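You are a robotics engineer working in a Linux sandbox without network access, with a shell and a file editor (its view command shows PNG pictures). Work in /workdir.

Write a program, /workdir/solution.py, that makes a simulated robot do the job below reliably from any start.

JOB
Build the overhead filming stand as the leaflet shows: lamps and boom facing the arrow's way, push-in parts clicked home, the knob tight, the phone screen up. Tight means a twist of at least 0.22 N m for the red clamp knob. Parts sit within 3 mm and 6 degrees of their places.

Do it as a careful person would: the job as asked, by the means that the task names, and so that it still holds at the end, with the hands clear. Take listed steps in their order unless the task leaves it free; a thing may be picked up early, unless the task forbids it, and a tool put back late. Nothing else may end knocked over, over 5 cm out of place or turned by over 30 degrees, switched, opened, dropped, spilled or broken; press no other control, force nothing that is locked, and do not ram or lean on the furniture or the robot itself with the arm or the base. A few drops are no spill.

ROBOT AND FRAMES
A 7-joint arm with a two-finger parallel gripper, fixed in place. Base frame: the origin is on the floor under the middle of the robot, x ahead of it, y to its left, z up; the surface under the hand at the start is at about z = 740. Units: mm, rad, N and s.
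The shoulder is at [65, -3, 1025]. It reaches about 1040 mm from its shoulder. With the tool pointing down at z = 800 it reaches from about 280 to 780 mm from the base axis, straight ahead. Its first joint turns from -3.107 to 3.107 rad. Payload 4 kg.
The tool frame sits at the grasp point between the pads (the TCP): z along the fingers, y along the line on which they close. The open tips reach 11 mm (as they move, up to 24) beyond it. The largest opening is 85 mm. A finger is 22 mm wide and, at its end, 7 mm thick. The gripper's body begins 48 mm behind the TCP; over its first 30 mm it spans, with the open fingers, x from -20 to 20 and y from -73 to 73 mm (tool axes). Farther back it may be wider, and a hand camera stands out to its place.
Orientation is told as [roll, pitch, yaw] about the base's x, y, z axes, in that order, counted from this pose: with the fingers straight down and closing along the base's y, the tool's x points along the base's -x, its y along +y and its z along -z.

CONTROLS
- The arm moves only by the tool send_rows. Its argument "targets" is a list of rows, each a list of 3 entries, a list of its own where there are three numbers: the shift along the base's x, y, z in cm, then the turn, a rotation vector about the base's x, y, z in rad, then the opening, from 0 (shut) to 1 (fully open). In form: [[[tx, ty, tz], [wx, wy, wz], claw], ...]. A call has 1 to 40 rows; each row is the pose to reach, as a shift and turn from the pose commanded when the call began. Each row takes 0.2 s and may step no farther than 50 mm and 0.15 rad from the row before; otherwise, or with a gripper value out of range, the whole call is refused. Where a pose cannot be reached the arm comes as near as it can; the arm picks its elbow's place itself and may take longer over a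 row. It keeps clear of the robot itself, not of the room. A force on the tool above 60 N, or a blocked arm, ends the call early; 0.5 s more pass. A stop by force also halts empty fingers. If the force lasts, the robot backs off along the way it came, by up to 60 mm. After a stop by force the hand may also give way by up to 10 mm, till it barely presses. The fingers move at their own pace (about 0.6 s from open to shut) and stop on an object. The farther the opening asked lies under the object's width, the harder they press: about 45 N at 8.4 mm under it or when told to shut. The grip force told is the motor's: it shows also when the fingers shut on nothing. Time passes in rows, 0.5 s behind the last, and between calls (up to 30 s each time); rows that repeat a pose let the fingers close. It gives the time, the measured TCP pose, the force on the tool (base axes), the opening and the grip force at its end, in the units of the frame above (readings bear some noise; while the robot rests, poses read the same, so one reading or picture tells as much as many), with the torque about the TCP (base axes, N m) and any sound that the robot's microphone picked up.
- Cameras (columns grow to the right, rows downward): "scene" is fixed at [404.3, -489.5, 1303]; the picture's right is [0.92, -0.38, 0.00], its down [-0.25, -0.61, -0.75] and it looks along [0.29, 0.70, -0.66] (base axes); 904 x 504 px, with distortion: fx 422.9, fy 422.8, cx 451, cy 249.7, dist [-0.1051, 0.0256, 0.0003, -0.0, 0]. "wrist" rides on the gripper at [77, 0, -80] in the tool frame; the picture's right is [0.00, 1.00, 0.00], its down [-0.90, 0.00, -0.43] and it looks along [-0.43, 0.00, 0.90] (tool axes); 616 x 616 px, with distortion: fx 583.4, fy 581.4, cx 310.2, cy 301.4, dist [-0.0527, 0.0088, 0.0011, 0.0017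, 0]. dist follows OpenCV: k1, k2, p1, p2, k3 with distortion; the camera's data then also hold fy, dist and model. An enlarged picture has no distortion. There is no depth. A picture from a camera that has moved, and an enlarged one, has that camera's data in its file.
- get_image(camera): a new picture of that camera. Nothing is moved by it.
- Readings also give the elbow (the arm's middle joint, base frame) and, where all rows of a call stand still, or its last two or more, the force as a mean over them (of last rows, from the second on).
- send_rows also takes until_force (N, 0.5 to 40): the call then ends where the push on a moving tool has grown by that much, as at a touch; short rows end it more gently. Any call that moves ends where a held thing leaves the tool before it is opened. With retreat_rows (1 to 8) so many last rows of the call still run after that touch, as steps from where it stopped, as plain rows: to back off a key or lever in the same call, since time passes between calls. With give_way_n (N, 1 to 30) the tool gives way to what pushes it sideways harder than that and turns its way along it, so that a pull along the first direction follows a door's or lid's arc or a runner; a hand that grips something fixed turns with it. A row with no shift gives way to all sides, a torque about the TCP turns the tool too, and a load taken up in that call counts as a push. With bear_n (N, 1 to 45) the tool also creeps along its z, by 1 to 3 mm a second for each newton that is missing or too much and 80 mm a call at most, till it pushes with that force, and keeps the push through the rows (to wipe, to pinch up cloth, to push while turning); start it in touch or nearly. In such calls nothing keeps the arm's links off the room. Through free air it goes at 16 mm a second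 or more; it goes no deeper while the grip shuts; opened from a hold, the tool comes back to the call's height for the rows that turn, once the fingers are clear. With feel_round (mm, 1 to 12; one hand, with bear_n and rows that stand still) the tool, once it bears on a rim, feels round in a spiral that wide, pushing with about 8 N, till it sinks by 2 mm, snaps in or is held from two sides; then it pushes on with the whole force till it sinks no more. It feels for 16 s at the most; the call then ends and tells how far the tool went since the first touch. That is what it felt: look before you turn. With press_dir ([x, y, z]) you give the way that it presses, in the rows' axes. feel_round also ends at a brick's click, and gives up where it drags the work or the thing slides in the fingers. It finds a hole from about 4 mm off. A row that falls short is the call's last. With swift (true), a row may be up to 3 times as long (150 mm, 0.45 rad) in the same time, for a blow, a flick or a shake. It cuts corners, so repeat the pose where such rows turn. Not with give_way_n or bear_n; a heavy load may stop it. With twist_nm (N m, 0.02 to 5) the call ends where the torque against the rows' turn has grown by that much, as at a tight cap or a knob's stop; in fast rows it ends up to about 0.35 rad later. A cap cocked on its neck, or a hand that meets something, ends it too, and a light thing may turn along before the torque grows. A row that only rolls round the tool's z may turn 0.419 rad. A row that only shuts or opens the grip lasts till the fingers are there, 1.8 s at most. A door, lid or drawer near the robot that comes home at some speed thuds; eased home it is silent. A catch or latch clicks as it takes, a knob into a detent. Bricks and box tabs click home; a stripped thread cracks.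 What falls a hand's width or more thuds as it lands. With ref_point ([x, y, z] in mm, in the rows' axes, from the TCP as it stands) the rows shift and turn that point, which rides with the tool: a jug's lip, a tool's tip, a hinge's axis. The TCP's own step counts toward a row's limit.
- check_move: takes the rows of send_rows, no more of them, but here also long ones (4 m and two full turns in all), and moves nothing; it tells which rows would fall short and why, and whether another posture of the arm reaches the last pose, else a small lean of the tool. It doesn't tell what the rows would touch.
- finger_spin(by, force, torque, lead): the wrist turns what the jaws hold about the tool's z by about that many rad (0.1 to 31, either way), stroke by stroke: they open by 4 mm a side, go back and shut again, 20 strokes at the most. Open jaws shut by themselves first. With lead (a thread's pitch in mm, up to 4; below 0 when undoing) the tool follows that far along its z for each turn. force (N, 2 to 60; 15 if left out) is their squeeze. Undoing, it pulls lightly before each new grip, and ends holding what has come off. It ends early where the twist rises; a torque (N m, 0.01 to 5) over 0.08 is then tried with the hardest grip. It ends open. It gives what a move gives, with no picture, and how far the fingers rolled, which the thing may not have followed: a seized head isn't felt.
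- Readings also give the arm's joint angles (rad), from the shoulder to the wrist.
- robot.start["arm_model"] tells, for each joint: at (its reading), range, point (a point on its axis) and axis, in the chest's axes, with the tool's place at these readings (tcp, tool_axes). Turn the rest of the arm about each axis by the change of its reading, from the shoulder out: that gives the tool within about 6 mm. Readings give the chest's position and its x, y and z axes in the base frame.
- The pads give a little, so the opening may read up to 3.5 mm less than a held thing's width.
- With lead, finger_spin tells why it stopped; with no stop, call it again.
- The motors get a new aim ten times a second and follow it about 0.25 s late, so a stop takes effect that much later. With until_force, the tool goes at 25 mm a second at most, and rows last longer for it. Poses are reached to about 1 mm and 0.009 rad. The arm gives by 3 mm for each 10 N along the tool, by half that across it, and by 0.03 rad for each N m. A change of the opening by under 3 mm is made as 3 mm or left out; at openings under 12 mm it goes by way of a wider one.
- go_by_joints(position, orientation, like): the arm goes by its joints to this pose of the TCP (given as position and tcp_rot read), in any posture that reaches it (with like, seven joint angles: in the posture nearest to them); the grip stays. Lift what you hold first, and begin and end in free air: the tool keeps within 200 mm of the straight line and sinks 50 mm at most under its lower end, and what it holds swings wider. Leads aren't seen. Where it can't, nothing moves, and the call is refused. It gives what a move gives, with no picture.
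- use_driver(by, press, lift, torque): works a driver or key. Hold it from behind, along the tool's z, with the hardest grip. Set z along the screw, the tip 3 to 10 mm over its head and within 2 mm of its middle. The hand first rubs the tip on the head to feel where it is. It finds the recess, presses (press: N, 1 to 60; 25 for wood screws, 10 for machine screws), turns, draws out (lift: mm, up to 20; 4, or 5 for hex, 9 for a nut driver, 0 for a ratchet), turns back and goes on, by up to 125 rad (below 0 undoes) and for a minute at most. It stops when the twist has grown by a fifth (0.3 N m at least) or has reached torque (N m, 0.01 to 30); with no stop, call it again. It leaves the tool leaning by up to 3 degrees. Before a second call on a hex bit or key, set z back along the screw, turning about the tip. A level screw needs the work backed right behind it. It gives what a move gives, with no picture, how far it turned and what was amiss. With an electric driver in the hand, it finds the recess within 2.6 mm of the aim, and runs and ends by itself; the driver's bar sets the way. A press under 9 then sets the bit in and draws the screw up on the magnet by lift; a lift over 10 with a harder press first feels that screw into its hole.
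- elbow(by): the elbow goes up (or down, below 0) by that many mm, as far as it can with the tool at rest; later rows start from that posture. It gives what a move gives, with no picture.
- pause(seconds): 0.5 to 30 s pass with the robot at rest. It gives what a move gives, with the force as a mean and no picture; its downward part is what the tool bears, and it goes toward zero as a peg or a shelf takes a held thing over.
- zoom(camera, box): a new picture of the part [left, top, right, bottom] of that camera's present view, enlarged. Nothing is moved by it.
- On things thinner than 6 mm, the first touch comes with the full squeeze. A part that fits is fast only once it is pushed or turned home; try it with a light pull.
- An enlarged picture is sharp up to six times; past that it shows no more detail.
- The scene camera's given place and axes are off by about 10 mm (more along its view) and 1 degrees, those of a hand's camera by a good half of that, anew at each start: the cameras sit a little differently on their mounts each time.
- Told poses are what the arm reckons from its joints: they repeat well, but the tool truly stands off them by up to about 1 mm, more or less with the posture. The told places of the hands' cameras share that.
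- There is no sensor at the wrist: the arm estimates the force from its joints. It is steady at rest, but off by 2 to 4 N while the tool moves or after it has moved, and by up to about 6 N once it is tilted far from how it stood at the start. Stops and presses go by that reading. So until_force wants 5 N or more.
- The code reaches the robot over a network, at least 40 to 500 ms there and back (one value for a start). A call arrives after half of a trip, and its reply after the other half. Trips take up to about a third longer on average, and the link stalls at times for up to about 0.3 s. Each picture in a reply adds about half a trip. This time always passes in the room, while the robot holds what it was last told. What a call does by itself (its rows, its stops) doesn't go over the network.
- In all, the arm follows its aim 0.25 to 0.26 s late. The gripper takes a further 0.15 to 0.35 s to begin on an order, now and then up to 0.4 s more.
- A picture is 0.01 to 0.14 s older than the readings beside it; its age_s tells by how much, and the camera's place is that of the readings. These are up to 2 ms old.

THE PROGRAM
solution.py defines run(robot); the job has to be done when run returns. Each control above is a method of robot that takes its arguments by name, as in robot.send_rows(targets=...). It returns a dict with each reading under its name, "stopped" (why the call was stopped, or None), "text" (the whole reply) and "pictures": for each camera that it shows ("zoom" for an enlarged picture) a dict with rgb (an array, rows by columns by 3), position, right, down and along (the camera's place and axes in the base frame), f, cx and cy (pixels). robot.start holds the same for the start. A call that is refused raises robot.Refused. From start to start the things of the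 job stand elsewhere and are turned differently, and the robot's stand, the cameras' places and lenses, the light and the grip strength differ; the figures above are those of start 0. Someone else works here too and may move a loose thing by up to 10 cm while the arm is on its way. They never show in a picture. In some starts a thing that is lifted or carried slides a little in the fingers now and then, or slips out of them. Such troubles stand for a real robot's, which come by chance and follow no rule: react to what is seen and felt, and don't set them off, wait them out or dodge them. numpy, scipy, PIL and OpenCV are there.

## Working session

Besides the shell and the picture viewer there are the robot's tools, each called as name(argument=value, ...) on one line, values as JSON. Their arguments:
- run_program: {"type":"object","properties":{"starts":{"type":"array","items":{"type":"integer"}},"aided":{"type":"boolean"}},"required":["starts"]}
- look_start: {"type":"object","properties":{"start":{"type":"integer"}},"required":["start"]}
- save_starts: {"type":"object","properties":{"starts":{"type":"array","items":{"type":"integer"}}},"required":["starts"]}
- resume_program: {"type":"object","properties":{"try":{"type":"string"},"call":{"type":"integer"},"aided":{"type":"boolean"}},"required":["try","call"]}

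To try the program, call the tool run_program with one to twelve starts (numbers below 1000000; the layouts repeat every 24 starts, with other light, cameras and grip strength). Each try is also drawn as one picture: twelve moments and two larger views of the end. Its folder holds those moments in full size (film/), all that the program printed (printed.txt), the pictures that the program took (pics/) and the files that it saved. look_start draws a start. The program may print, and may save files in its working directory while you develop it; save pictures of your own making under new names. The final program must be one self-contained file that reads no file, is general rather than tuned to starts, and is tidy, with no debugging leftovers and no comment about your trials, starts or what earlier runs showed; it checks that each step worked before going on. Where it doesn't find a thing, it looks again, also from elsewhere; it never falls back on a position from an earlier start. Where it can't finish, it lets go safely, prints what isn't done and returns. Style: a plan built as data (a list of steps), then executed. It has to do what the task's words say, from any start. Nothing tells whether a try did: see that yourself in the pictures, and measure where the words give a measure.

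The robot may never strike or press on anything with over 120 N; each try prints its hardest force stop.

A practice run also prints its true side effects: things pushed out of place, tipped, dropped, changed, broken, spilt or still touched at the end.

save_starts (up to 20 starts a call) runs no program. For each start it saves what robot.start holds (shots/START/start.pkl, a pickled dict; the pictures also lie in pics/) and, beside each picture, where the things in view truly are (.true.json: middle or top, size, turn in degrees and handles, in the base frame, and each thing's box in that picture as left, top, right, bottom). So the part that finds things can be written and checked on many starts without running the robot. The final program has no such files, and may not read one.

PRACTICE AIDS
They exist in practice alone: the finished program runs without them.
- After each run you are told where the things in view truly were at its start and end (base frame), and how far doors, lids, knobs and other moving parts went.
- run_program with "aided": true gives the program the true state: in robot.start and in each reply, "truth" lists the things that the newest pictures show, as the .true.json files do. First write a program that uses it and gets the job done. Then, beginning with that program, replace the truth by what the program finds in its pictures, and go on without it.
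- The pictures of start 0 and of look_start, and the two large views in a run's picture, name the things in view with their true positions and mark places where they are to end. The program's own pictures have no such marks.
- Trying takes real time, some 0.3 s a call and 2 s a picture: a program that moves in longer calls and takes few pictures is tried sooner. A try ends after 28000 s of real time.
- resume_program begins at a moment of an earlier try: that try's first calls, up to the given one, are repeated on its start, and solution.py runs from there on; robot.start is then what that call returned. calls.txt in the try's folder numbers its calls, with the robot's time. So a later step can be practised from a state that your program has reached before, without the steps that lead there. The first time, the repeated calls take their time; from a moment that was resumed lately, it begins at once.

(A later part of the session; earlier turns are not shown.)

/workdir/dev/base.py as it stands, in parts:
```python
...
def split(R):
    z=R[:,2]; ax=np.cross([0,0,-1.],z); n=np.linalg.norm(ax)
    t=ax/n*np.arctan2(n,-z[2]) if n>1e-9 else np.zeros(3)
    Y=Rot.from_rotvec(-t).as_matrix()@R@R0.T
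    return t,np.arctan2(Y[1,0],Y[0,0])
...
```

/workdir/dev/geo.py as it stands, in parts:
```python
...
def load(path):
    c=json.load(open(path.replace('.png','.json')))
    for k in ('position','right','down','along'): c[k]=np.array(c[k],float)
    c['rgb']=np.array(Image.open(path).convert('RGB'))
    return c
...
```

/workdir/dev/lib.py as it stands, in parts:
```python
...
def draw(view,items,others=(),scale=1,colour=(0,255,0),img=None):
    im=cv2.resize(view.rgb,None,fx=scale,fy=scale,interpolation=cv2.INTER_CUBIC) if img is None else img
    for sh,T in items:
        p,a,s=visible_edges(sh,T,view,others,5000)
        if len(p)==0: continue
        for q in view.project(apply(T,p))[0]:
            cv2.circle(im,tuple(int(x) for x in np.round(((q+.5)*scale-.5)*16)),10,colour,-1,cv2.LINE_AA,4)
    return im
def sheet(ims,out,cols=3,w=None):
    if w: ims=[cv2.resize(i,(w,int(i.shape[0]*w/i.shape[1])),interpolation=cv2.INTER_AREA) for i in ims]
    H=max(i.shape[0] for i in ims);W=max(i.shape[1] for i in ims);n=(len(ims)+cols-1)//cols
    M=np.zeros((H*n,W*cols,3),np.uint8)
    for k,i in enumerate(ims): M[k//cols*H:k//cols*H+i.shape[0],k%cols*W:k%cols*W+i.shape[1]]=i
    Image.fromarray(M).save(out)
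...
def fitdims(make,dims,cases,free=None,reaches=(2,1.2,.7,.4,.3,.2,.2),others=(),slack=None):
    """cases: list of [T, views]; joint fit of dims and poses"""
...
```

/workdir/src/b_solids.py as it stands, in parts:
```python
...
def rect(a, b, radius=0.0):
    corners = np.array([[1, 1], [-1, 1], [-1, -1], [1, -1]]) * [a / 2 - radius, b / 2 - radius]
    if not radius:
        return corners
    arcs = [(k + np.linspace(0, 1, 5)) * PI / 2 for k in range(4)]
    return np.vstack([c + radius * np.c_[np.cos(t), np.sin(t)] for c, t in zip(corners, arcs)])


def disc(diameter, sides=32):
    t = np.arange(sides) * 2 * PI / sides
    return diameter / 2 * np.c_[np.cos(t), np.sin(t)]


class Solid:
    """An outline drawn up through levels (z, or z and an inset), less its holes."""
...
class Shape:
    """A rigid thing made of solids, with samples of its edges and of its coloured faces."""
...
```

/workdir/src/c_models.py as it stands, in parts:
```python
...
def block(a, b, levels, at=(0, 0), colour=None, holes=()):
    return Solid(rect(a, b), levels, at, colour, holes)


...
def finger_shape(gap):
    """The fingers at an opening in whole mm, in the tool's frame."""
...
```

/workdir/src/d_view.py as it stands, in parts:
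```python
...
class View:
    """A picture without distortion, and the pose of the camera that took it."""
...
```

```bash
cd /workdir; cat runs/012_start4/printed.txt | cut -c1-240
```

```text
start p [575.9, -14.9, 952.7] yaw -0.044 F [-1.0, 0.5, 2.5] M [0.09, -0.13, 0.08] gap 60.8 0.1 ['taken']
back p [575.9, -14.6, 953.2] yaw 3.058 F [-1.4, -0.1, 2.8] M [0.11, -0.23, 0.14] gap 60.8 0.1 []
shut p [575.7, -14.9, 953.4] yaw 3.058 F [-1.3, -1.3, 3.4] M [0.09, -0.17, 0.12] gap 40.7 34.1 ['mean force: [-1.37, -0.86, 3.18]']
   truth [('wooden boom', [576.0, -39.0, 929.0], -90.0), ('square colum', [576.0, -15.0, 845.0], -90.0), ('red clamp kn', [576.0, -15.0, 930.0], 133.0), ('blue iron fo', [576.0, -7.0, 769.0], -90.0)]
up p [575.7, -14.9, 953.4] yaw 3.06 F [-1.3, -1.2, 3.4] M [0.05, -0.15, 0.16] gap 40.7 35.3 ['mean force: [-1.32, -1.22, 3.32]']
up p [575.7, -14.9, 953.4] yaw 3.06 F [-1.3, -1.0, 0.7] M [0.1, -0.19, 0.16] gap 40.7 35.3 ['mean force: [-1.07, -1.02, 0.77]']
up p [575.7, -15.0, 953.4] yaw 3.06 F [-1.1, -0.9, -2.5] M [0.1, -0.17, 0.16] gap 40.7 34.8 ['mean force: [-1.05, -0.88, -2.19]']
up p [575.7, -14.9, 953.5] yaw 3.06 F [-1.1, -0.8, -5.6] M [0.1, -0.15, 0.16] gap 40.7 34.8 ['mean force: [-1.14, -0.85, -5.33]']
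up p [575.7, -14.9, 953.5] yaw 3.058 F [-1.4, -0.7, -8.7] M [0.1, -0.19, 0.15] gap 40.7 34.3 ['mean force: [-1.22, -0.87, -8.38]']
   truth [('wooden boom', [576.0, -39.0, 929.0], -90.0), ('square colum', [576.0, -15.0, 845.0], -90.0), ('red clamp kn', [576.0, -15.0, 930.0], 133.0), ('blue iron fo', [576.0, -7.0, 769.0], -90.0)]
down p [575.8, -14.9, 953.5] yaw 3.06 F [-2.2, -1.0, 3.2] M [0.12, -0.13, 0.15] gap 40.7 34.8 ['mean force: [-2.76, -0.87, 3.23]']
roll 0 p [575.6, -15.0, 953.4] yaw 2.559 F [-2.6, 0.4, 2.3] M [0.03, -0.25, 0.12] gap 40.7 34.9 ['mean force: [-2.44, 0.39, 2.4]']
roll 1 p [575.5, -14.9, 953.3] yaw 2.056 F [-0.9, -0.2, 2.4] M [0.05, -0.12, 0.18] gap 40.7 34.5 ['mean force: [-1.03, 0.0, 2.22]']
roll 2 p [575.6, -14.7, 953.3] yaw 1.558 F [-1.5, 0.1, 3.1] M [0.11, -0.11, 0.09] gap 40.7 34.4 ['mean force: [-1.42, 0.34, 3.07]']
   truth [('wooden boom', [576.0, -39.0, 929.0], -90.0), ('square colum', [576.0, -15.0, 845.0], -90.0), ('red clamp kn', [576.0, -15.0, 929.0], 47.0), ('blue iron fo', [576.0, -7.0, 769.0], -90.0)]
roll 3 p [575.6, -14.8, 953.3] yaw 1.463 F [-2.0, 0.8, 3.2] M [-0.03, -0.27, 0.11] gap 40.7 35.3 ['mean force: [-1.79, 0.74, 3.03]']
roll 4 p [575.6, -14.7, 953.3] yaw 1.358 F [-3.1, 1.1, 2.9] M [-0.06, -0.39, 0.14] gap 40.7 34.1 ['mean force: [-3.29, 1.0, 2.83]']
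roll 5 p [575.6, -14.7, 953.2] yaw 1.257 F [-1.6, 0.6, 2.9] M [0.07, -0.27, 0.19] gap 40.7 34.9 ['mean force: [-1.24, 0.53, 2.75]']
   truth [('wooden boom', [576.0, -39.0, 929.0], -90.0), ('square colum', [576.0, -15.0, 845.0], -90.0), ('red clamp kn', [576.0, -15.0, 929.0], 29.0), ('blue iron fo', [576.0, -7.0, 769.0], -90.0)]
roll 6 p [575.7, -14.7, 953.2] yaw 1.157 F [-2.4, -0.5, 2.8] M [0.21, -0.24, 0.19] gap 40.7 34.5 ['mean force: [-2.09, -0.42, 2.88]']
roll 7 p [575.7, -14.6, 953.2] yaw 1.061 F [-1.6, -0.9, 2.9] M [0.15, -0.2, 0.15] gap 40.7 34.9 ['mean force: [-1.63, -0.84, 2.69]']
roll 8 p [575.7, -14.6, 953.2] yaw 0.96 F [-1.1, -1.4, 2.7] M [0.32, -0.08, 0.12] gap 40.7 34.8 ['mean force: [-0.96, -1.28, 2.62]']
   truth [('wooden boom', [576.0, -39.0, 929.0], -90.0), ('square colum', [576.0, -15.0, 845.0], -90.0), ('red clamp kn', [576.0, -15.0, 929.0], 12.0), ('blue iron fo', [576.0, -7.0, 769.0], -90.0)]
roll 9 p [575.6, -14.6, 953.2] yaw 0.864 F [1.5, -0.9, 3.0] M [0.12, -0.15, 0.04] gap 40.7 34.6 ['mean force: [1.18, -0.94, 2.9]']
roll 10 p [575.8, -14.6, 953.2] yaw 0.762 F [0.2, 0.3, 3.7] M [-0.03, 0.06, 0.07] gap 40.7 35.5 ['mean force: [0.29, 0.14, 3.62]']
roll 11 p [575.8, -14.6, 953.2] yaw 0.662 F [0.1, 0.3, 2.4] M [0.09, 0.02, 0.14] gap 40.7 34.9 ['mean force: [0.35, 0.16, 2.66]']
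   truth [('wooden boom', [576.0, -39.0, 929.0], -90.0), ('square colum', [576.0, -15.0, 845.0], -90.0), ('red clamp kn', [576.0, -15.0, 929.0], -5.0), ('blue iron fo', [576.0, -7.0, 769.0], -90.0)]
roll 12 p [575.8, -14.7, 953.2] yaw 0.562 F [-0.2, 0.7, 2.7] M [-0.15, -0.08, 0.12] gap 40.7 34.6 ['mean force: [0.07, 0.65, 2.81]']
roll 13 p [575.7, -14.7, 953.2] yaw 0.459 F [2.9, -1.1, 2.7] M [0.17, 0.07, 0.27] gap 40.7 34.9 ['mean force: [2.54, -1.17, 2.82]']
roll 14 p [575.6, -14.7, 953.2] yaw 0.362 F [1.0, -0.4, 3.1] M [-0.15, -0.17, 0.38] gap 40.7 34.6 ['mean force: [0.85, -0.2, 3.21]']
   truth [('wooden boom', [576.0, -39.0, 929.0], -90.0), ('square colum', [576.0, -15.0, 845.0], -90.0), ('red clamp kn', [575.0, -15.0, 929.0], -22.0), ('blue iron fo', [576.0, -7.0, 769.0], -90.0)]
roll 15 p [575.7, -14.7, 953.2] yaw 0.263 F [1.8, 0.6, 1.1] M [-0.13, -0.14, 0.35] gap 40.7 34.8 ['mean force: [1.2, 0.83, 1.11]']
roll 16 p [575.2, -14.7, 953.2] yaw 0.157 F [-0.7, 1.5, 1.9] M [-0.06, -0.17, 0.15] gap 40.7 35.1 ['mean force: [-0.44, 1.42, 2.04]', 'heard: pop']
   truth [('wooden boom', [575.0, -39.0, 929.0], -92.0), ('square colum', [575.0, -15.0, 845.0], -92.0), ('red clamp kn', [575.0, -15.0, 929.0], -34.0), ('blue iron fo', [576.0, -7.0, 769.0], -90.0)]
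open p [575.3, -14.7, 953.2] yaw 0.157 F [-1.1, 1.5, 1.8] M [-0.04, -0.1, 0.09] gap 56.0 0.1 ['mean force: [-1.2, 1.58, 1.9]', 'heard: snap']
   truth [('wooden boom', [575.0, -39.0, 929.0], -92.0), ('square colum', [576.0, -15.0, 845.0], -92.0), ('red clamp kn', [576.0, -15.0, 929.0], -34.0), ('blue iron fo', [576.0, -7.0, 769.0], -90.0)]
shut p [575.3, -14.9, 953.3] yaw 0.159 F [-1.6, 1.8, 1.4] M [-0.38, -0.14, 0.16] gap 40.7 34.3 ['mean force: [-1.33, 1.59, 1.52]']
   truth [('wooden boom', [575.0, -39.0, 929.0], -92.0), ('square colum', [576.0, -15.0, 845.0], -92.0), ('red clamp kn', [576.0, -15.0, 929.0], -34.0), ('blue iron fo', [576.0, -7.0, 769.0], -90.0)]
up p [575.3, -14.9, 953.3] yaw 0.159 F [-1.1, 1.8, -1.4] M [-0.32, -0.23, 0.18] gap 40.7 34.3 ['mean force: [-1.2, 1.86, 0.88]']
up p [575.3, -14.9, 953.4] yaw 0.161 F [-1.4, 1.9, -4.4] M [-0.35, -0.16, 0.2] gap 40.7 34.9 ['mean force: [-1.22, 1.88, -4.04]']
up p [575.3, -14.9, 953.5] yaw 0.161 F [-1.8, 1.8, -7.8] M [-0.31, -0.19, 0.23] gap 40.7 34.4 ['mean force: [-1.52, 1.79, -7.14]']
   truth [('wooden boom', [575.0, -39.0, 929.0], -92.0), ('square colum', [576.0, -15.0, 845.0], -92.0), ('red clamp kn', [576.0, -15.0, 929.0], -34.0), ('blue iron fo', [576.0, -7.0, 769.0], -90.0)]
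down p [575.3, -14.9, 953.5] yaw 0.161 F [-2.3, 2.5, 1.3] M [-0.42, -0.16, 0.23] gap 40.7 34.8 ['mean force: [-2.81, 2.16, 1.15]']
push p [576.8, -14.7, 949.2] yaw 0.162 F [-5.7, 2.9, 24.8] M [-0.02, 0.13, 0.24] gap 40.7 34.8 ['mean force: [-6.01, 2.69, 21.6]']
   truth [('wooden boom', [576.0, -39.0, 929.0], -92.0), ('square colum', [576.0, -15.0, 845.0], -92.0), ('red clamp kn', [576.0, -15.0, 929.0], -34.0), ('blue iron fo', [576.0, -7.0, 769.0], -90.0)]
open p [577.2, -14.5, 947.5] yaw 0.162 F [-0.4, 1.3, 4.0] M [-0.06, -0.07, 0.16] gap 55.6 0.0 ['mean force: [-0.55, 0.95, 3.34]']
   truth [('wooden boom', [575.0, -39.0, 929.0], -92.0), ('square colum', [576.0, -15.0, 845.0], -92.0), ('red clamp kn', [576.0, -15.0, 929.0], -34.0), ('blue iron fo', [576.0, -7.0, 769.0], -90.0)]
shut p [577.3, -14.4, 948.0] yaw 0.159 F [-2.4, 1.2, 3.9] M [-0.09, -0.46, 0.14] gap 40.7 35.5 ['mean force: [-1.92, 1.17, 4.06]', 'heard: pop']
   truth [('wooden boom', [575.0, -39.0, 929.0], -92.0), ('square colum', [576.0, -15.0, 845.0], -92.0), ('red clamp kn', [576.0, -15.0, 929.0], -35.0), ('blue iron fo', [576.0, -7.0, 769.0], -90.0)]
up p [577.2, -14.5, 948.0] yaw 0.161 F [-3.9, 1.6, 26.1] M [-0.05, -0.18, 0.16] gap 40.7 34.6 ['mean force: [-3.78, 1.65, 25.89]', 'heard: snap']
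up p [577.2, -14.5, 947.9] yaw 0.161 F [-3.3, 1.4, 24.4] M [-0.01, -0.18, 0.15] gap 40.7 35.0 ['mean force: [-3.28, 1.46, 24.4]']
up p [577.2, -14.5, 947.9] yaw 0.161 F [-2.8, 1.3, 22.6] M [-0.05, -0.16, 0.15] gap 40.7 34.9 ['mean force: [-2.83, 1.37, 22.77]']
up p [577.2, -14.5, 947.9] yaw 0.161 F [-2.5, 1.2, 21.2] M [-0.03, -0.22, 0.15] gap 40.7 34.9 ['mean force: [-2.43, 1.3, 21.14]']
up p [577.1, -14.5, 947.9] yaw 0.161 F [-2.0, 1.3, 19.5] M [0.0, -0.2, 0.14] gap 40.7 34.8 ['mean force: [-2.0, 1.24, 19.38]']
up p [577.1, -14.5, 947.9] yaw 0.159 F [-1.6, 1.3, 17.7] M [-0.04, -0.24, 0.1] gap 40.7 35.2 ['mean force: [-1.56, 1.19, 17.69]']
   truth [('wooden boom', [575.0, -39.0, 929.0], -92.0), ('square colum', [576.0, -15.0, 845.0], -92.0), ('red clamp kn', [576.0, -15.0, 929.0], -35.0), ('blue iron fo', [576.0, -7.0, 769.0], -90.0)]
down p [577.2, -14.6, 947.8] yaw 0.161 F [-4.3, 1.5, 28.0] M [0.07, -0.12, 0.12] gap 40.7 34.9 ['mean force: [-4.17, 1.34, 27.7]']
open p [578.3, -14.7, 947.8] yaw 0.161 F [-2.0, -0.5, 4.0] M [0.14, -0.15, 0.02] gap 55.6 0.0 ['mean force: [-2.44, -0.2, 3.98]']
away p [575.7, -15.0, 1013.1] yaw 0.161 F [-0.8, -1.5, 2.3] M [0.35, -0.03, 0.08] gap 55.6 0.1 []
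   truth [('wooden boom', [575.0, -39.0, 929.0], -92.0), ('square colum', [576.0, -15.0, 845.0], -92.0), ('red clamp kn', [576.0, -15.0, 929.0], -35.0), ('blue iron fo', [576.0, -7.0, 769.0], -90.0)]
```

```bash
cd /workdir; cat > dev/x_knob.py <<'EOF'
BEAR = 15
def run(robot):
    def tell(what, r):
        extra = [l for l in r['text'].split('\n') if not any(l.startswith(x) for x in ('t:', 'position', 'tcp_rot', 'wrist_force', 'ft_torque', 'finger_gap', 'grip_force', 'joint', 'elbow', 'chest', 'mean'))]
        print(what, 'z', r['position'][2], 'yaw', r['tcp_rot'][2], 'F', r['wrist_force'], 'M', r['ft_torque'], 'gap', r['finger_gap'], extra)
        return r
    def knob():
        r = robot.get_image(camera='wrist')
        print('   truth', [(t['name'][:12], t['centre'], t['yaw']) for t in r.get('truth', []) if any(k in t['name'] for k in ('knob', 'foot', 'column'))])
    tell('start', robot.start)
    tell('back', robot.send_rows(targets=[[[0, 0, 0], [0, 0, 0.1 * k], 0.72] for k in range(1, 32)]))
    tell('shut', robot.send_rows(targets=[[[0, 0, 0], [0, 0, 0], 0]] * 4)); knob()
    tell('roll', robot.send_rows(targets=[[[0, 0, 0], [0, 0, -0.1 * k], 0] for k in range(1, 20)])); knob()
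    tell('lean', robot.send_rows(targets=[[[0, 0, -BEAR * 0.03], [0, 0, 0], 0]] * 4))
    n = 0
    for k in range(50):
        r = tell(f'roll {k}', robot.send_rows(targets=[[[0, 0, 0], [0, 0, -0.03], 0]] * 3))
        if k % 4 == 3 or 'heard' in r['text']: knob()
        n = n + 1 if r['ft_torque'][2] > 0.75 else 0
        if 'crack' in r['text'] or n > 1: break
    knob()
    for k in range(4):
        tell(f'unroll {k}', robot.send_rows(targets=[[[0, 0, 0], [0, 0, 0.02], 0]] * 3)); knob()
    tell('open', robot.send_rows(targets=[[[0, 0, 0], [0, 0, 0], 0.65]] * 4)); knob()
    tell('away', robot.send_rows(targets=[[[0, 0, k], [0, 0, 0], 0.65] for k in range(1, 9)])); knob()
EOF
cp dev/x_knob.py solution.py
```

```text
(no output)
```

resume_program(try="010_start4", call=223, aided=true)

```text
start 4: the program ran to its end; ended at 701 s after 71 calls; force stops 0; side effects: none; picture: runs/013_start4/film.png
truly, at the start (base frame, mm): steel counterweight middle [552.0, 116.0, 756.0], turned -58.0 degrees; steel counterweight middle [474.0, 98.0, 756.0], turned 21.0 degrees; wooden boom middle [637.0, -145.0, 776.0], turned -169.0 degrees; red phone middle [555.0, -335.0, 762.0], turned -90.0 degrees; small fill lamp middle [701.0, 201.0, 795.0], turned 30.0 degrees; small fill lamp middle [732.0, 283.0, 786.0], turned 154.0 degrees; small microphone middle [701.0, -71.0, 791.0], turned 42.0 degrees; square column middle [701.0, 25.0, 833.0], turned -122.0 degrees; red clamp knob middle [472.0, 187.0, 756.0], turned -116.0 degrees; yellow phone cradle middle [442.0, -169.0, 752.0], turned 17.0 degrees; blue iron foot middle [575.0, -7.0, 769.0], turned -90.0 degrees; filming stand parts board middle [595.0, -45.0, 756.0], turned -90.0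 degrees
truly, at the end (base frame, mm): steel counterweight middle [552.0, 116.0, 756.0], turned -58.0 degrees; steel counterweight middle [474.0, 98.0, 756.0], turned 21.0 degrees; wooden boom middle [575.0, -38.0, 929.0], turned -91.0 degrees; red phone middle [555.0, -335.0, 762.0], turned -90.0 degrees; small fill lamp middle [620.0, -51.0, 808.0], turned -90.0 degrees; small fill lamp middle [530.0, -50.0, 808.0], turned -90.0 degrees; small microphone middle [533.0, 34.0, 804.0], turned 47.0 degrees; square column middle [575.0, -15.0, 845.0], turned -90.0 degrees; red clamp knob middle [575.0, -15.0, 929.0], turned -46.0 degrees; yellow phone cradle middle [442.0, -169.0, 752.0], turned 17.0 degrees; blue iron foot middle [575.0, -7.0, 769.0], turned -90.0 degrees; filming stand parts board middle [595.0, -45.0, 756.0], turned -90.0 degrees; filming stand leaflet middle [874.0, -58.0, 873.0], turned -90.0 degrees
0.55] gap 40.7 []
roll 34 z 952.8 yaw 0.124 F [0.5, -1.6, 9.7] M [0.28, 0.1, 0.52] gap 40.7 []
roll 35 z 952.8 yaw 0.094 F [-0.6, -1.6, 9.9] M [0.32, 0.05, 0.57] gap 40.7 []
   truth [('square colum', [576.0, -15.0, 845.0], -90.0), ('red clamp kn', [576.0, -15.0, 929.0], -38.0), ('blue iron fo', [576.0, -7.0, 769.0], -90.0)]
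roll 36 z 952.8 yaw 0.064 F [0.4, -1.0, 9.9] M [0.24, -0.03, 0.54] gap 40.7 []
roll 37 z 952.8 yaw 0.035 F [0.6, -0.2, 9.0] M [0.01, 0.05, 0.82] gap 40.7 []
roll 38 z 952.8 yaw 0.011 F [1.2, -0.6, 9.6] M [0.14, 0.29, 0.71] gap 40.7 []
roll 39 z 952.7 yaw -0.021 F [1.0, -0.6, 9.6] M [0.13, -0.01, 0.7] gap 40.7 []
   truth [('square colum', [575.0, -15.0, 845.0], -90.0), ('red clamp kn', [575.0, -15.0, 929.0], -44.0), ('blue iron fo', [575.0, -7.0, 769.0], -90.0)]
roll 40 z 952.7 yaw -0.045 F [0.8, -0.8, 9.5] M [0.02, 0.01, 0.88] gap 40.7 []
roll 41 z 952.7 yaw -0.079 F [0.5, -1.0, 9.5] M [0.1, 0.09, 0.8] gap 41.2 []
   truth [('square colum', [575.0, -15.0, 845.0], -90.0), ('red clamp kn', [575.0, -15.0, 929.0], -46.0), ('blue iron fo', [575.0, -7.0, 769.0], -90.0)]
unroll 0 z 952.7 yaw -0.08 F [0.7, -0.4, 9.5] M [0.09, 0.05, 0.35] gap 41.2 []
   truth [('square colum', [575.0, -15.0, 845.0], -90.0), ('red clamp kn', [575.0, -15.0, 929.0], -47.0), ('blue iron fo', [575.0, -7.0, 769.0], -90.0)]
unroll 1 z 952.6 yaw -0.064 F [-0.8, -0.5, 10.2] M [0.0, -0.1, 0.09] gap 40.7 []
   truth [('square colum', [575.0, -15.0, 845.0], -90.0), ('red clamp kn', [575.0, -15.0, 929.0], -46.0), ('blue iron fo', [575.0, -7.0, 769.0], -90.0)]
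unroll 2 z 952.5 yaw -0.05 F [-0.1, 0.6, 9.4] M [0.03, -0.02, -0.06] gap 40.7 []
   truth [('square colum', [575.0, -15.0, 845.0], -90.0), ('red clamp kn', [575.0, -15.0, 929.0], -46.0), ('blue iron fo', [575.0, -7.0, 769.0], -90.0)]
unroll 3 z 952.4 yaw -0.033 F [-0.5, 0.7, 8.7] M [-0.04, -0.12, -0.15] gap 40.7 []
   truth [('square colum', [575.0, -15.0, 845.0], -90.0), ('red clamp kn', [575.0, -15.0, 929.0], -46.0), ('blue iron fo', [575.0, -7.0, 769.0], -90.0)]
open z 952.5 yaw -0.033 F [-1.6, 0.6, 2.4] M [0.0, -0.13, 0.14] gap 55.6 []
   truth [('square colum', [575.0, -15.0, 845.0], -90.0), ('red clamp kn', [575.0, -15.0, 929.0], -46.0), ('blue iron fo', [575.0, -7.0, 769.0], -90.0)]
away z 1028.8 yaw -0.026 F [-1.2, -1.1, 0.9] M [0.29, -0.05, 0.21] gap 55.6 []
   truth [('square colum', [575.0, -15.0, 845.0], -90.0), ('red clamp kn', [575.0, -15.0, 929.0], -46.0), ('blue iron fo', [575.0, -7.0, 769.0], -90.0)]
```

```bash
cd /workdir; cat runs/013_start4/printed.txt | cut -c1-200
```

```text
start z 952.7 yaw -0.044 F [-1.0, 0.5, 2.5] M [0.09, -0.13, 0.08] gap 60.8 ['taken']
back z 953.0 yaw 3.06 F [-2.1, -0.6, 2.7] M [0.17, -0.28, 0.13] gap 60.8 []
shut z 953.1 yaw 3.06 F [-1.8, -1.3, 3.0] M [0.16, -0.25, 0.14] gap 40.7 []
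   truth [('square colum', [576.0, -15.0, 845.0], -90.0), ('red clamp kn', [576.0, -15.0, 930.0], 133.0), ('blue iron fo', [576.0, -7.0, 769.0], -90.0)]
roll z 952.9 yaw 1.157 F [-0.2, -0.6, 2.0] M [0.25, -0.27, 0.14] gap 40.7 []
   truth [('square colum', [576.0, -15.0, 845.0], -90.0), ('red clamp kn', [576.0, -15.0, 929.0], 24.0), ('blue iron fo', [576.0, -7.0, 769.0], -90.0)]
lean z 952.9 yaw 1.159 F [-0.8, -0.5, 8.1] M [0.2, -0.21, 0.15] gap 40.7 []
roll 0 z 952.9 yaw 1.129 F [-2.6, -1.5, 8.5] M [0.3, -0.21, 0.13] gap 40.7 []
roll 1 z 952.9 yaw 1.103 F [-1.1, -2.2, 9.8] M [0.4, -0.09, 0.11] gap 40.7 []
roll 2 z 952.9 yaw 1.073 F [-2.5, -1.0, 10.5] M [0.2, -0.24, 0.2] gap 40.7 []
roll 3 z 952.8 yaw 1.044 F [-3.0, -0.2, 8.9] M [0.05, -0.29, 0.04] gap 40.7 []
   truth [('square colum', [576.0, -15.0, 845.0], -90.0), ('red clamp kn', [576.0, -15.0, 929.0], 17.0), ('blue iron fo', [576.0, -7.0, 769.0], -90.0)]
roll 4 z 952.8 yaw 1.012 F [-2.9, -0.7, 8.2] M [0.18, -0.38, 0.15] gap 40.7 []
roll 5 z 952.8 yaw 0.983 F [-3.8, 0.0, 8.1] M [-0.03, -0.4, 0.1] gap 40.7 []
roll 6 z 952.8 yaw 0.953 F [-1.5, -0.6, 8.7] M [0.21, -0.15, 0.1] gap 40.7 []
roll 7 z 952.8 yaw 0.923 F [-2.9, -0.5, 8.8] M [0.17, -0.32, 0.16] gap 40.7 []
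   truth [('square colum', [576.0, -15.0, 845.0], -90.0), ('red clamp kn', [576.0, -15.0, 929.0], 10.0), ('blue iron fo', [576.0, -7.0, 769.0], -90.0)]
roll 8 z 952.8 yaw 0.894 F [-2.7, -0.3, 8.7] M [0.01, -0.47, 0.04] gap 40.7 []
roll 9 z 952.8 yaw 0.857 F [-2.5, 0.2, 8.5] M [-0.09, -0.39, 0.22] gap 40.7 []
roll 10 z 952.8 yaw 0.831 F [-1.4, 1.2, 9.4] M [-0.14, -0.14, 0.16] gap 40.7 []
roll 11 z 952.8 yaw 0.799 F [-1.7, 0.9, 8.4] M [-0.13, -0.37, 0.19] gap 40.7 []
   truth [('square colum', [576.0, -15.0, 845.0], -90.0), ('red clamp kn', [576.0, -15.0, 929.0], 3.0), ('blue iron fo', [576.0, -7.0, 769.0], -90.0)]
roll 12 z 952.8 yaw 0.77 F [-2.2, 0.6, 8.8] M [0.0, -0.23, 0.12] gap 40.7 []
roll 13 z 952.8 yaw 0.74 F [-1.9, 0.0, 8.8] M [0.17, -0.19, 0.12] gap 40.7 []
roll 14 z 952.8 yaw 0.71 F [-0.7, -0.6, 8.2] M [0.08, -0.17, 0.16] gap 40.7 []
roll 15 z 952.8 yaw 0.681 F [-0.4, -0.6, 7.8] M [0.26, -0.13, 0.18] gap 40.7 []
   truth [('square colum', [576.0, -15.0, 845.0], -90.0), ('red clamp kn', [576.0, -15.0, 929.0], -4.0), ('blue iron fo', [576.0, -7.0, 769.0], -90.0)]
roll 16 z 952.8 yaw 0.651 F [-0.1, -1.4, 8.9] M [0.29, 0.07, 0.18] gap 40.7 []
roll 17 z 952.8 yaw 0.621 F [-0.4, -1.2, 8.9] M [0.04, -0.14, 0.2] gap 40.7 []
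roll 18 z 952.8 yaw 0.586 F [-0.9, -2.0, 8.1] M [0.28, -0.26, 0.15] gap 40.7 []
roll 19 z 952.8 yaw 0.562 F [-2.5, -2.4, 9.1] M [0.5, -0.25, 0.14] gap 40.7 []
   truth [('square colum', [576.0, -15.0, 845.0], -90.0), ('red clamp kn', [576.0, -15.0, 929.0], -11.0), ('blue iron fo', [576.0, -7.0, 769.0], -90.0)]
roll 20 z 952.8 yaw 0.534 F [-1.2, -1.0, 9.1] M [0.26, -0.17, 0.14] gap 40.7 []
roll 21 z 952.8 yaw 0.501 F [-0.7, -1.7, 8.6] M [0.26, -0.2, 0.2] gap 40.7 []
roll 22 z 952.8 yaw 0.475 F [-2.1, -1.9, 7.8] M [0.31, -0.39, 0.19] gap 40.7 []
roll 23 z 952.8 yaw 0.443 F [-0.4, -1.3, 8.1] M [0.28, -0.2, 0.31] gap 40.7 []
   truth [('square colum', [576.0, -15.0, 845.0], -90.0), ('red clamp kn', [576.0, -15.0, 929.0], -18.0), ('blue iron fo', [576.0, -7.0, 769.0], -90.0)]
roll 24 z 952.8 yaw 0.414 F [-0.1, -1.5, 7.9] M [0.06, -0.11, 0.14] gap 40.7 []
roll 25 z 952.8 yaw 0.384 F [0.0, -2.5, 8.0] M [0.31, -0.03, 0.22] gap 40.7 []
roll 26 z 952.8 yaw 0.354 F [0.5, -0.5, 7.8] M [0.13, 0.02, 0.43] gap 40.7 []
roll 27 z 952.8 yaw 0.325 F [0.4, 0.6, 6.6] M [-0.07, -0.06, 0.27] gap 40.7 []
   truth [('square colum', [576.0, -15.0, 845.0], -90.0), ('red clamp kn', [576.0, -15.0, 929.0], -25.0), ('blue iron fo', [576.0, -7.0, 769.0], -90.0)]
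roll 28 z 952.8 yaw 0.295 F [-0.9, 0.1, 6.8] M [0.14, -0.22, 0.25] gap 40.7 []
roll 29 z 952.8 yaw 0.267 F [-0.2, -0.3, 7.8] M [0.13, -0.15, 0.31] gap 40.7 []
roll 30 z 952.8 yaw 0.235 F [-0.2, 0.5, 8.1] M [-0.04, -0.07, 0.35] gap 40.7 []
roll 31 z 952.8 yaw 0.21 F [-0.1, -0.6, 9.7] M [0.0, 0.05, 0.41] gap 40.7 []
   truth [('square colum', [576.0, -15.0, 845.0], -90.0), ('red clamp kn', [576.0, -15.0, 929.0], -31.0), ('blue iron fo', [576.0, -7.0, 769.0], -90.0)]
roll 32 z 952.8 yaw 0.18 F [-0.5, -1.2, 10.0] M [0.26, -0.06, 0.46] gap 40.7 []
roll 33 z 952.8 yaw 0.148 F [0.4, -1.5, 9.7] M [0.2, 0.0, 0.55] gap 40.7 []
roll 34 z 952.8 yaw 0.124 F [0.5, -1.6, 9.7] M [0.28, 0.1, 0.52] gap 40.7 []
roll 35 z 952.8 yaw 0.094 F [-0.6, -1.6, 9.9] M [0.32, 0.05, 0.57] gap 40.7 []
   truth [('square colum', [576.0, -15.0, 845.0], -90.0), ('red clamp kn', [576.0, -15.0, 929.0], -38.0), ('blue iron fo', [576.0, -7.0, 769.0], -90.0)]
roll 36 z 952.8 yaw 0.064 F [0.4, -1.0, 9.9] M [0.24, -0.03, 0.54] gap 40.7 []
roll 37 z 952.8 yaw 0.035 F [0.6, -0.2, 9.0] M [0.01, 0.05, 0.82] gap 40.7 []
roll 38 z 952.8 yaw 0.011 F [1.2, -0.6, 9.6] M [0.14, 0.29, 0.71] gap 40.7 []
roll 39 z 952.7 yaw -0.021 F [1.0, -0.6, 9.6] M [0.13, -0.01, 0.7] gap 40.7 []
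   truth [('square colum', [575.0, -15.0, 845.0], -90.0), ('red clamp kn', [575.0, -15.0, 929.0], -44.0), ('blue iron fo', [575.0, -7.0, 769.0], -90.0)]
roll 40 z 952.7 yaw -0.045 F [0.8, -0.8, 9.5] M [0.02, 0.01, 0.88] gap 40.7 []
roll 41 z 952.7 yaw -0.079 F [0.5, -1.0, 9.5] M [0.1, 0.09, 0.8] gap 41.2 []
   truth [('square colum', [575.0, -15.0, 845.0], -90.0), ('red clamp kn', [575.0, -15.0, 929.0], -46.0), ('blue iron fo', [575.0, -7.0, 769.0], -90.0)]
unroll 0 z 952.7 yaw -0.08 F [0.7, -0.4, 9.5] M [0.09, 0.05, 0.35] gap 41.2 []
   truth [('square colum', [575.0, -15.0, 845.0], -90.0), ('red clamp kn', [575.0, -15.0, 929.0], -47.0), ('blue iron fo', [575.0, -7.0, 769.0], -90.0)]
unroll 1 z 952.6 yaw -0.064 F [-0.8, -0.5, 10.2] M [0.0, -0.1, 0.09] gap 40.7 []
   truth [('square colum', [575.0, -15.0, 845.0], -90.0), ('red clamp kn', [575.0, -15.0, 929.0], -46.0), ('blue iron fo', [575.0, -7.0, 769.0], -90.0)]
unroll 2 z 952.5 yaw -0.05 F [-0.1, 0.6, 9.4] M [0.03, -0.02, -0.06] gap 40.7 []
   truth [('square colum', [575.0, -15.0, 845.0], -90.0), ('red clamp kn', [575.0, -15.0, 929.0], -46.0), ('blue iron fo', [575.0, -7.0, 769.0], -90.0)]
unroll 3 z 952.4 yaw -0.033 F [-0.5, 0.7, 8.7] M [-0.04, -0.12, -0.15] gap 40.7 []
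   truth [('square colum', [575.0, -15.0, 845.0], -90.0), ('red clamp kn', [575.0, -15.0, 929.0], -46.0), ('blue iron fo', [575.0, -7.0, 769.0], -90.0)]
open z 952.5 yaw -0.033 F [-1.6, 0.6, 2.4] M [0.0, -0.13, 0.14] gap 55.6 []
   truth [('square colum', [575.0, -15.0, 845.0], -90.0), ('red clamp kn', [575.0, -15.0, 929.0], -46.0), ('blue iron fo', [575.0, -7.0, 769.0], -90.0)]
away z 1028.8 yaw -0.026 F [-1.2, -1.1, 0.9] M [0.29, -0.05, 0.21] gap 55.6 []
   truth [('square colum', [575.0, -15.0, 845.0], -90.0), ('red clamp kn', [575.0, -15.0, 929.0], -46.0), ('blue iron fo', [575.0, -7.0, 769.0], -90.0)]
```

```bash
cd /workdir
grep -v "^  \[" runs/009_start4/printed.txt | cut -c1-330 | sed -n 1,200p | grep -A1 -E "bear_n|until_force': [67]|finger_spin" | head -60
```

```text
      > t 127.4 send_rows {'until_force': 7} stopped=stopped in row 5: the force on the tool changed by as much as was asked; the commanded pose now lies on the row's line, as far along as the tool got F [1.0, -0.7, 5.7] M [0.21, 0.2, 0.0] gap 23.7 z 849.0
         stopped in row 5: the force on the tool changed by as much as was asked; the commanded pose now lies on the row's line, as far along as the tool got
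--
      > t 131.0 send_rows {'bear_n': 30, 'press_dir': [0, 0, -1]} stopped=None F [-6.4, -0.1, 28.2] M [0.3, 0.11, 0.03] gap 23.7 z 847.4
         mean force: [-6.05, -0.09, 27.3] | heard: snap
--
      > t 191.4 send_rows {'until_force': 7} stopped=None F [-0.4, -0.2, 5.3] M [0.62, -0.02, 0.14] gap 36.0 z 855.7
         
--
      > t 195.0 send_rows {'bear_n': 30, 'press_dir': [0, 0, -1]} stopped=None F [-7.6, 1.2, 28.4] M [0.35, 0.27, 0.07] gap 36.0 z 854.5
         mean force: [-7.24, 1.15, 27.15] | heard: snap
--
      > t 246.0 send_rows {'until_force': 7} stopped=stopped in row 5: the force on the tool changed by as much as was asked; the commanded pose now lies on the row's line, as far along as the tool got F [-1.1, -1.9, 4.8] M [0.25, 0.0, 0.02] gap 36.4 z 856.0
         stopped in row 5: the force on the tool changed by as much as was asked; the commanded pose now lies on the row's line, as far along as the tool got
--
      > t 249.6 send_rows {'bear_n': 30, 'press_dir': [0, 0, -1]} stopped=None F [-8.5, -2.2, 28.6] M [0.22, -0.04, 0.1] gap 36.0 z 854.6
         mean force: [-7.76, -2.44, 27.35] | heard: snap
--
      > t 296.2 send_rows {'until_force': 7} stopped=None F [0.0, -1.8, 5.8] M [0.36, 0.22, 0.0] gap 34.0 z 912.4
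         
--
      > t 299.8 send_rows {'bear_n': 30, 'press_dir': [0, 0, -1]} stopped=None F [-5.2, -1.4, 28.9] M [0.23, 0.23, 0.15] gap 34.0 z 910.5
         mean force: [-4.73, -1.3, 26.35] | heard: snap
--
      > t 352.5 send_rows {'until_force': 7} stopped=stopped in row 6: the force on the tool changed by as much as was asked; the commanded pose now lies on the row's line, as far along as the tool got F [-3.0, 1.4, 2.0] M [0.02, -0.24, 0.07] gap 32.1 z 930.7
         stopped in row 6: the force on the tool changed by as much as was asked; the commanded pose now lies on the row's line, as far along as the tool got
--
      > t 356.1 send_rows {'bear_n': 30, 'press_dir': [0, 0, -1]} stopped=None F [-7.2, 1.6, 28.5] M [-0.2, 0.02, 0.07] gap 32.1 z 925.0
         mean force: [-7.32, 0.96, 25.1]
--
      > t 406.7 send_rows {'until_force': 6} stopped=stopped in row 3: the force on the tool changed by as much as was asked; the commanded pose now lies on the row's line, as far along as the tool got F [-0.8, -0.5, 2.3] M [0.08, -0.08, 0.03] gap 40.5 z 954.1
         stopped in row 3: the force on the tool changed by as much as was asked; the commanded pose now lies on the row's line, as far along as the tool got
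--
      > t 469.8 finger_spin {'by': 20, 'force': 30, 'torque': 0.3, 'lead': 1.25} stopped=None F [-1.4, -0.9, 3.1] M [0.28, -0.26, 0.11] gap 60.8 z 953.2
         mean force: [-1.54, -0.86, 3.25] | fingers rolled: 13.788 | strokes: 5
--
      > t 530.8 finger_spin {'by': 20, 'force': 30, 'torque': 0.3, 'lead': 1.25} stopped=None F [-0.2, 0.0, 3.4] M [0.15, 0.02, 0.16] gap 60.8 z 952.0
         mean force: [-0.16, 0.1, 3.26] | fingers rolled: 12.566 | strokes: 5
--
      > t 566.3 finger_spin {'by': 20, 'force': 30, 'torque': 0.3, 'lead': 1.25} stopped=it has come off its thread and is still held F [-2.6, -1.2, 3.7] M [0.3, -0.47, 0.02] gap 40.7 z 952.0
         fingers rolled: 3.351 | strokes: 4 | stopped: it has come off its thread and is still held
--
      > t 629.4 send_rows {'until_force': 7} stopped=stopped in row 3: the force on the tool changed by as much as was asked; the commanded pose now lies on the row's line, as far along as the tool got F [-2.9, -0.7, 2.3] M [0.25, -0.29, 0.25] gap 37.7 z 982.7
         stopped in row 3: the force on the tool changed by as much as was asked; the commanded pose now lies on the row's line, as far along as the tool got
--
      > t 634.5 send_rows {'bear_n': 12, 'feel_round': 3, 'press_dir': [0, 0, -1]} stopped=stopped in row 5: it sank and bears again, or is held from two sides; the commanded pose is now the measured one F [-0.7, -1.0, 4.7] M [0.24, -0.15, 0.18] gap 37.7 z 948.3
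         mean force: [-2.22, -0.57, 7.46] | the tool went since the first touch: [-0.8, -2.1, -33.9] | stopped in row 5: it sank and bears again, or is held from two sides; the commanded pose is now the measured one
```

```bash
cd /workdir; cat dev/t13.py dev/t11.py dev/truth.py; python3 - <<'EOF'
import json,glob
for s in range(12):
    t=json.load(open(glob.glob(f'/workdir/shots/{s}/pics/*scene*.true.json')[0]))
    t=t if isinstance(t,list) else t.get('things',t)
    print(s,[(x['name'].split()[-1][:4],[int(v) for v in x.get('centre',x.get('top',[0,0,0]))],x.get('tilt')) for x in t if 'board' not in x['name'] and 'leaf' not in x['name']])
EOF
```

```text
exec(open('/workdir/dev/lib.py').read())
import time
C=pickle.load(open('dev/calib.pkl','rb'))
class R:
    def __init__(s,n): s.start=pickle.load(open(f'shots/{n}/start.pkl','rb'))
SEATS=[('microphone',(-40,-43,13),12,0),('lamp',(44,45,13),12,0),('lamp',(44,-45,13),12,0),('column',(8,0,12),28,0),('boom',(8,0,153),18,0),('knob',(8,0,173),6.5,0),('weight',(-60,0,173),34,0),('weight',(-60,0,187),20,0),('cradle',(112,0,161),12,4.5),('phone',(112,0,178),6.5,0)]
for s in map(int,sys.argv[1:]):
    F,m,L=C[s]; b=Bench(F); b.leaflet=L; arm=Arm(R(s)); pl=Planner(arm,b)
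    for p,(k,T) in zip(b.parts[1:],pickle.load(open(f'dev/bench{s}.pkl','rb'))[-10:]): p.pose=T
    print('start',s)
    for kind,at,depth,sink in SEATS:
        t=time.time(); res=[]
        for p in b.parts:
            if p.kind==kind and not p.fitted and p.pose is not None:
                seats=[F@pose(at)@spin(a) for a in round_about(FOLDS[kind] or 12)]
                res.append((p,pl.grasp(p,seats,depth,sink)))
        if not res: print('  ',kind,'missing'); continue
        p,g=min(res,key=lambda r:r[1].cost if r[1] else 99)
        if g is None: print('  ',kind,'NO GRASP',round(time.time()-t,1)); p.pose=F@pose(at); p.fitted=True; continue
        t1=time.time()-t
        arm.aim=shifted(p.pose@g.grip,LIFT*UP); arm.reading=dict(arm.reading,finger_gap=g.hold.width); arm.reading['joint angles']=[0]*6+[arm.roll(arm.aim)]
        try: w=pl.route(shifted(g.seat@g.grip,(depth+HOVER)*UP),p,g.grip); r=f'{len(w)} rows top {max(T[2,3] for T in w):.0f}'
        except Trouble as e: r=str(e)
        print('   %-10s cost %s tilt %3.0f w %.0f open %.0f  %.1fs %.1fs %s'%(kind,[round(x[1].cost,2) if x[1] else None for x in res],np.degrees(np.arccos(-g.grip[2,2])),g.hold.width,g.opening,t1,time.time()-t-t1,r))
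        p.pose=g.seat; p.fitted=True
exec(open('/workdir/dev/lib.py').read()); exec(open('/workdir/dev/truth.py').read())
import time
C=pickle.load(open('dev/calib.pkl','rb'))
for s in map(int,sys.argv[1:]):
    d=loadsurvey(f'runs/008_start{s}/survey.pkl'); F,m,L=C[s]; d['mount'][:]=m
    V=d['views']['survey']; b=Bench(F); b.leaflet=L
    t=time.time(); b.search(V,RESTS[:1]); log=[round(time.time()-t,1)]
    if any(p.pose is None for p in b.parts):
        V=V+d['views']['wide']
        for r in RESTS: t=time.time(); b.search(V,[r]); log.append((round(time.time()-t,1),sum(p.pose is None for p in b.parts)))
    print('start',s,log)
    for p in b.parts:
        if p.pose is None: print('   ',p.kind,'MISSING'); continue
        T,me=b.refit(p,p.pose,V,(1.2,.8))
        tr=min((x for x in truth(s) if x['kind']==p.kind),key=lambda x:length(p.middle-x['centre']))
        e=p.middle-tr['centre']; dy=(np.degrees(heading(p.pose[:3,0]))-tr['yaw']+180)%360-180; tl=np.degrees(np.arccos(p.pose[2,2]))
        if FOLDS[p.kind]==0: dy=0
        elif FOLDS[p.kind]>1: n=360/FOLDS[p.kind]; dy=(dy+n/2)%n-n/2
        if length(e)>2.5 or abs(dy)>3 or abs(tl-tr['tilt'])>4 or me<.5: print('    %-10s merit %.2f err %s dyaw %.1f tilt %.1f (%d)'%(p.kind,me,e.round(1),dy,tl,tr['tilt']))
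    pickle.dump([(p.kind,p.pose) for p in b.parts],open(f'dev/bench{s}.pkl','wb'))
import json
NAMES={'steel counterweight':'weight','wooden boom':'boom','red phone':'phone','small fill lamp':'lamp','small microphone':'microphone','square column':'column','red clamp knob':'knob','yellow phone cradle':'cradle'}
def truth(s):
    th={}
    for cam in ('scene','wrist'):
        for t in json.load(open(f'/workdir/shots/{s}/pics/000_{cam}.true.json'))['things']:
            if t['name'] in NAMES: th[(t['name'],tuple(t['centre']))]=dict(t,kind=NAMES[t['name']])
    return list(th.values())
0 [('coun', [332, 153, 747], 0), ('coun', [509, 234, 756], 0), ('boom', [721, -9, 776], 0), ('phon', [555, -235, 762], 0), ('lamp', [740, 416, 786], 0), ('micr', [689, 189, 791], 0), ('colu', [641, 246, 833], 0), ('knob', [522, 325, 756], 0), ('crad', [449, -73, 752], 0)]
1 [('coun', [555, 252, 756], 0), ('coun', [404, 157, 747], 0), ('boom', [758, -62, 776], 0), ('phon', [605, -285, 762], 0), ('lamp', [769, 324, 795], 0), ('lamp', [767, 244, 795], 0), ('micr', [754, 111, 791], 0), ('colu', [655, -69, 833], 0), ('knob', [635, 245, 756], 0), ('crad', [557, -153, 761], 2), ('foot', [625, 43, 769], 0)]
2 [('coun', [533, 151, 756], 0), ('coun', [537, -75, 756], 0), ('boom', [691, -131, 776], 0), ('phon', [555, -285, 762], 0), ('lamp', [719, 373, 786], 0), ('lamp', [710, 286, 795], 0), ('micr', [582, 229, 791], 0), ('colu', [779, 55, 815], 36), ('knob', [472, 246, 756], 0), ('crad', [511, -152, 761], 3), ('foot', [575, 43, 769], 0)]
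3 [('coun', [587, -70, 756], 0), ('coun', [509, 138, 754], 25), ('boom', [740, -204, 776], 0), ('phon', [605, -285, 762], 0), ('lamp', [711, 262, 795], 0), ('lamp', [759, 369, 786], 0), ('micr', [680, 193, 791], 0), ('colu', [740, 89, 833], 0), ('knob', [379, 142, 747], 0), ('crad', [605, -180, 762], 0), ('foot', [625, 43, 769], 0)]
4 [('coun', [552, 116, 756], 0), ('coun', [474, 98, 756], 0), ('boom', [637, -145, 776], 0), ('phon', [555, -335, 762], 0), ('lamp', [701, 201, 795], 0), ('lamp', [732, 283, 786], 0), ('micr', [701, -71, 791], 0), ('colu', [701, 25, 833], 0), ('knob', [472, 187, 756], 0), ('crad', [442, -169, 752], 0), ('foot', [575, -7, 769], 0)]
5 [('coun', [535, 186, 756], 0), ('coun', [387, 209, 747], 0), ('boom', [749, -9, 776], 0), ('phon', [605, -285, 762], 0), ('lamp', [687, 242, 795], 0), ('lamp', [781, 272, 786], 0), ('micr', [759, -149, 791], 0), ('colu', [661, -58, 833], 0), ('knob', [400, 128, 747], 0), ('crad', [584, -151, 761], 4), ('foot', [625, 43, 769], 0)]
6 [('coun', [224, -407, 753], 22), ('coun', [323, -453, 756], 0), ('boom', [31, -646, 776], 0), ('phon', [-235, -505, 762], 0), ('lamp', [413, -639, 786], 0), ('lamp', [357, -653, 795], 0), ('micr', [263, -668, 791], 0), ('colu', [196, -547, 833], 0), ('knob', [304, -546, 756], 0), ('crad', [-117, -409, 760], 16)]
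7 [('coun', [518, 270, 756], 0), ('coun', [445, 151, 747], 0), ('boom', [690, -204, 776], 0), ('phon', [555, -285, 762], 0), ('lamp', [670, 344, 795], 0), ('lamp', [719, 295, 795], 0), ('micr', [706, 54, 791], 0), ('colu', [629, 174, 833], 0), ('knob', [394, 266, 747], 0), ('crad', [447, -156, 752], 0), ('foot', [575, 43, 769], 0)]
8 [('coun', [520, 58, 756], 0), ('coun', [514, 173, 756], 0), ('boom', [690, -304, 776], 0), ('phon', [555, -385, 762], 0), ('lamp', [696, 267, 786], 0), ('lamp', [715, 172, 795], 0), ('micr', [722, 48, 791], 0), ('colu', [691, 114, 833], 0), ('knob', [599, 175, 756], 0), ('crad', [448, -215, 752], 0), ('foot', [575, -57, 769], 0)]
9 [('coun', [517, 260, 756], 0), ('coun', [431, 209, 747], 0), ('boom', [690, -204, 776], 0), ('phon', [555, -285, 762], 0), ('lamp', [610, 297, 759], 87), ('lamp', [597, 544, 750], 87), ('micr', [721, 189, 791], 0), ('colu', [691, 29, 833], 0), ('knob', [458, 128, 754], 26), ('crad', [446, -167, 752], 0), ('foot', [575, 43, 769], 0)]
10 [('coun', [447, 107, 751], 15), ('coun', [398, 208, 747], 0), ('boom', [696, -142, 776], 0), ('phon', [555, -385, 762], 0), ('lamp', [684, 164, 795], 0), ('lamp', [738, 185, 786], 0), ('micr', [696, 45, 791], 0), ('colu', [712, 104, 833], 0), ('knob', [600, 164, 756], 0), ('crad', [541, -232, 761], 2)]
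11 [('coun', [471, 178, 756], 0), ('coun', [543, 240, 756], 0), ('boom', [708, -206, 776], 0), ('phon', [555, -285, 762], 0), ('lamp', [618, 243, 795], 0), ('lamp', [678, 363, 786], 0), ('micr', [664, -53, 791], 0), ('colu', [600, -59, 833], 0), ('knob', [345, 179, 747], 0), ('crad', [492, -174, 761], 2)]
```

```bash
cd /workdir; cat >> dev/lib.py <<'EOF'
def loadnote(path):
    d=pickle.load(open(path,'rb')); V=[]
    for K,T,tool,gap,jpg in d['views']:
        V.append(View(dict(f=K[0,0],fy=K[1,1],cx=K[0,2],cy=K[1,2],rgb=cv2.imdecode(jpg,1),position=T[:3,3],right=T[:3,0],down=T[:3,1],along=T[:3,2]),d['mount'],[(finger_shape(round(gap)),tool)]))
    d['views']=V
    return d
EOF
cat > dev/t14.py <<'EOF'
exec(open('/workdir/dev/lib.py').read())
ns=[loadnote(f'runs/009_start4/n{k:03d}.pkl') for k in (42,43,44,52)]
def make(pin,top,x0,x1,slot,sl,sw,w,h):
    holes = [block(20.3, 20.3, [0, h]), block(sl, sw, [0, h], (slot, 0))]
    return Shape([Solid(rect(x1-x0, w, 6), [0, h], ((x0+x1)/2, 0), "brown", holes), Solid(disc(8, 16), [h, top-3, (top, 1.5)], (pin, 0))])
cases=[[ns[0]['T'],ns[0]['views']+ns[1]['views']],[ns[2]['T'],ns[2]['views']],[ns[3]['T'],ns[3]['views']]]
d=fitdims(make,dict(pin=-67,top=54,x0=-88,x1=134,slot=104,sl=30.3,sw=14.3,w=32,h=20),cases)
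sh=make(**d)
sheet([draw(v,[(sh,c[0])]) for c in cases for v in c[1]],'dev/a.png',3,520)
EOF
OMP_NUM_THREADS=1 python3 dev/t14.py; ls runs/009_start4/*.jpg | tail -22
```

```text
{'pin': '-66.53±0.14', 'top': '54.22±0.33', 'x0': '-87.73±0.13', 'x1': '135.07±0.16', 'slot': '103.93±0.18', 'sl': '30.13±0.27', 'sw': '13.95±0.13', 'w': '32.39±0.05', 'h': '19.60±0.11'}
runs/009_start4/n055_in_hand_knob.jpg
runs/009_start4/n056_host_column.jpg
runs/009_start4/n057_in_hand_knob.jpg
runs/009_start4/n058_host_column.jpg
runs/009_start4/n059_in_hand_knob.jpg
runs/009_start4/n060_host_column.jpg
runs/009_start4/n061_in_hand_knob.jpg
runs/009_start4/n062_host_column.jpg
runs/009_start4/n063_placed_knob.jpg
runs/009_start4/n064_locate_weight.jpg
runs/009_start4/n065_locate_weight.jpg
runs/009_start4/n066_before_grasp_weight.jpg
runs/009_start4/n067_in_hand_weight.jpg
runs/009_start4/n068_host_boom.jpg
runs/009_start4/n069_in_hand_weight.jpg
runs/009_start4/n070_host_boom.jpg
runs/009_start4/n071_in_hand_weight.jpg
runs/009_start4/n072_host_boom.jpg
runs/009_start4/n073_in_hand_weight.jpg
runs/009_start4/n074_host_boom.jpg
runs/009_start4/n075_placed_weight.jpg
runs/009_start4/n076_locate_weight.jpg
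```

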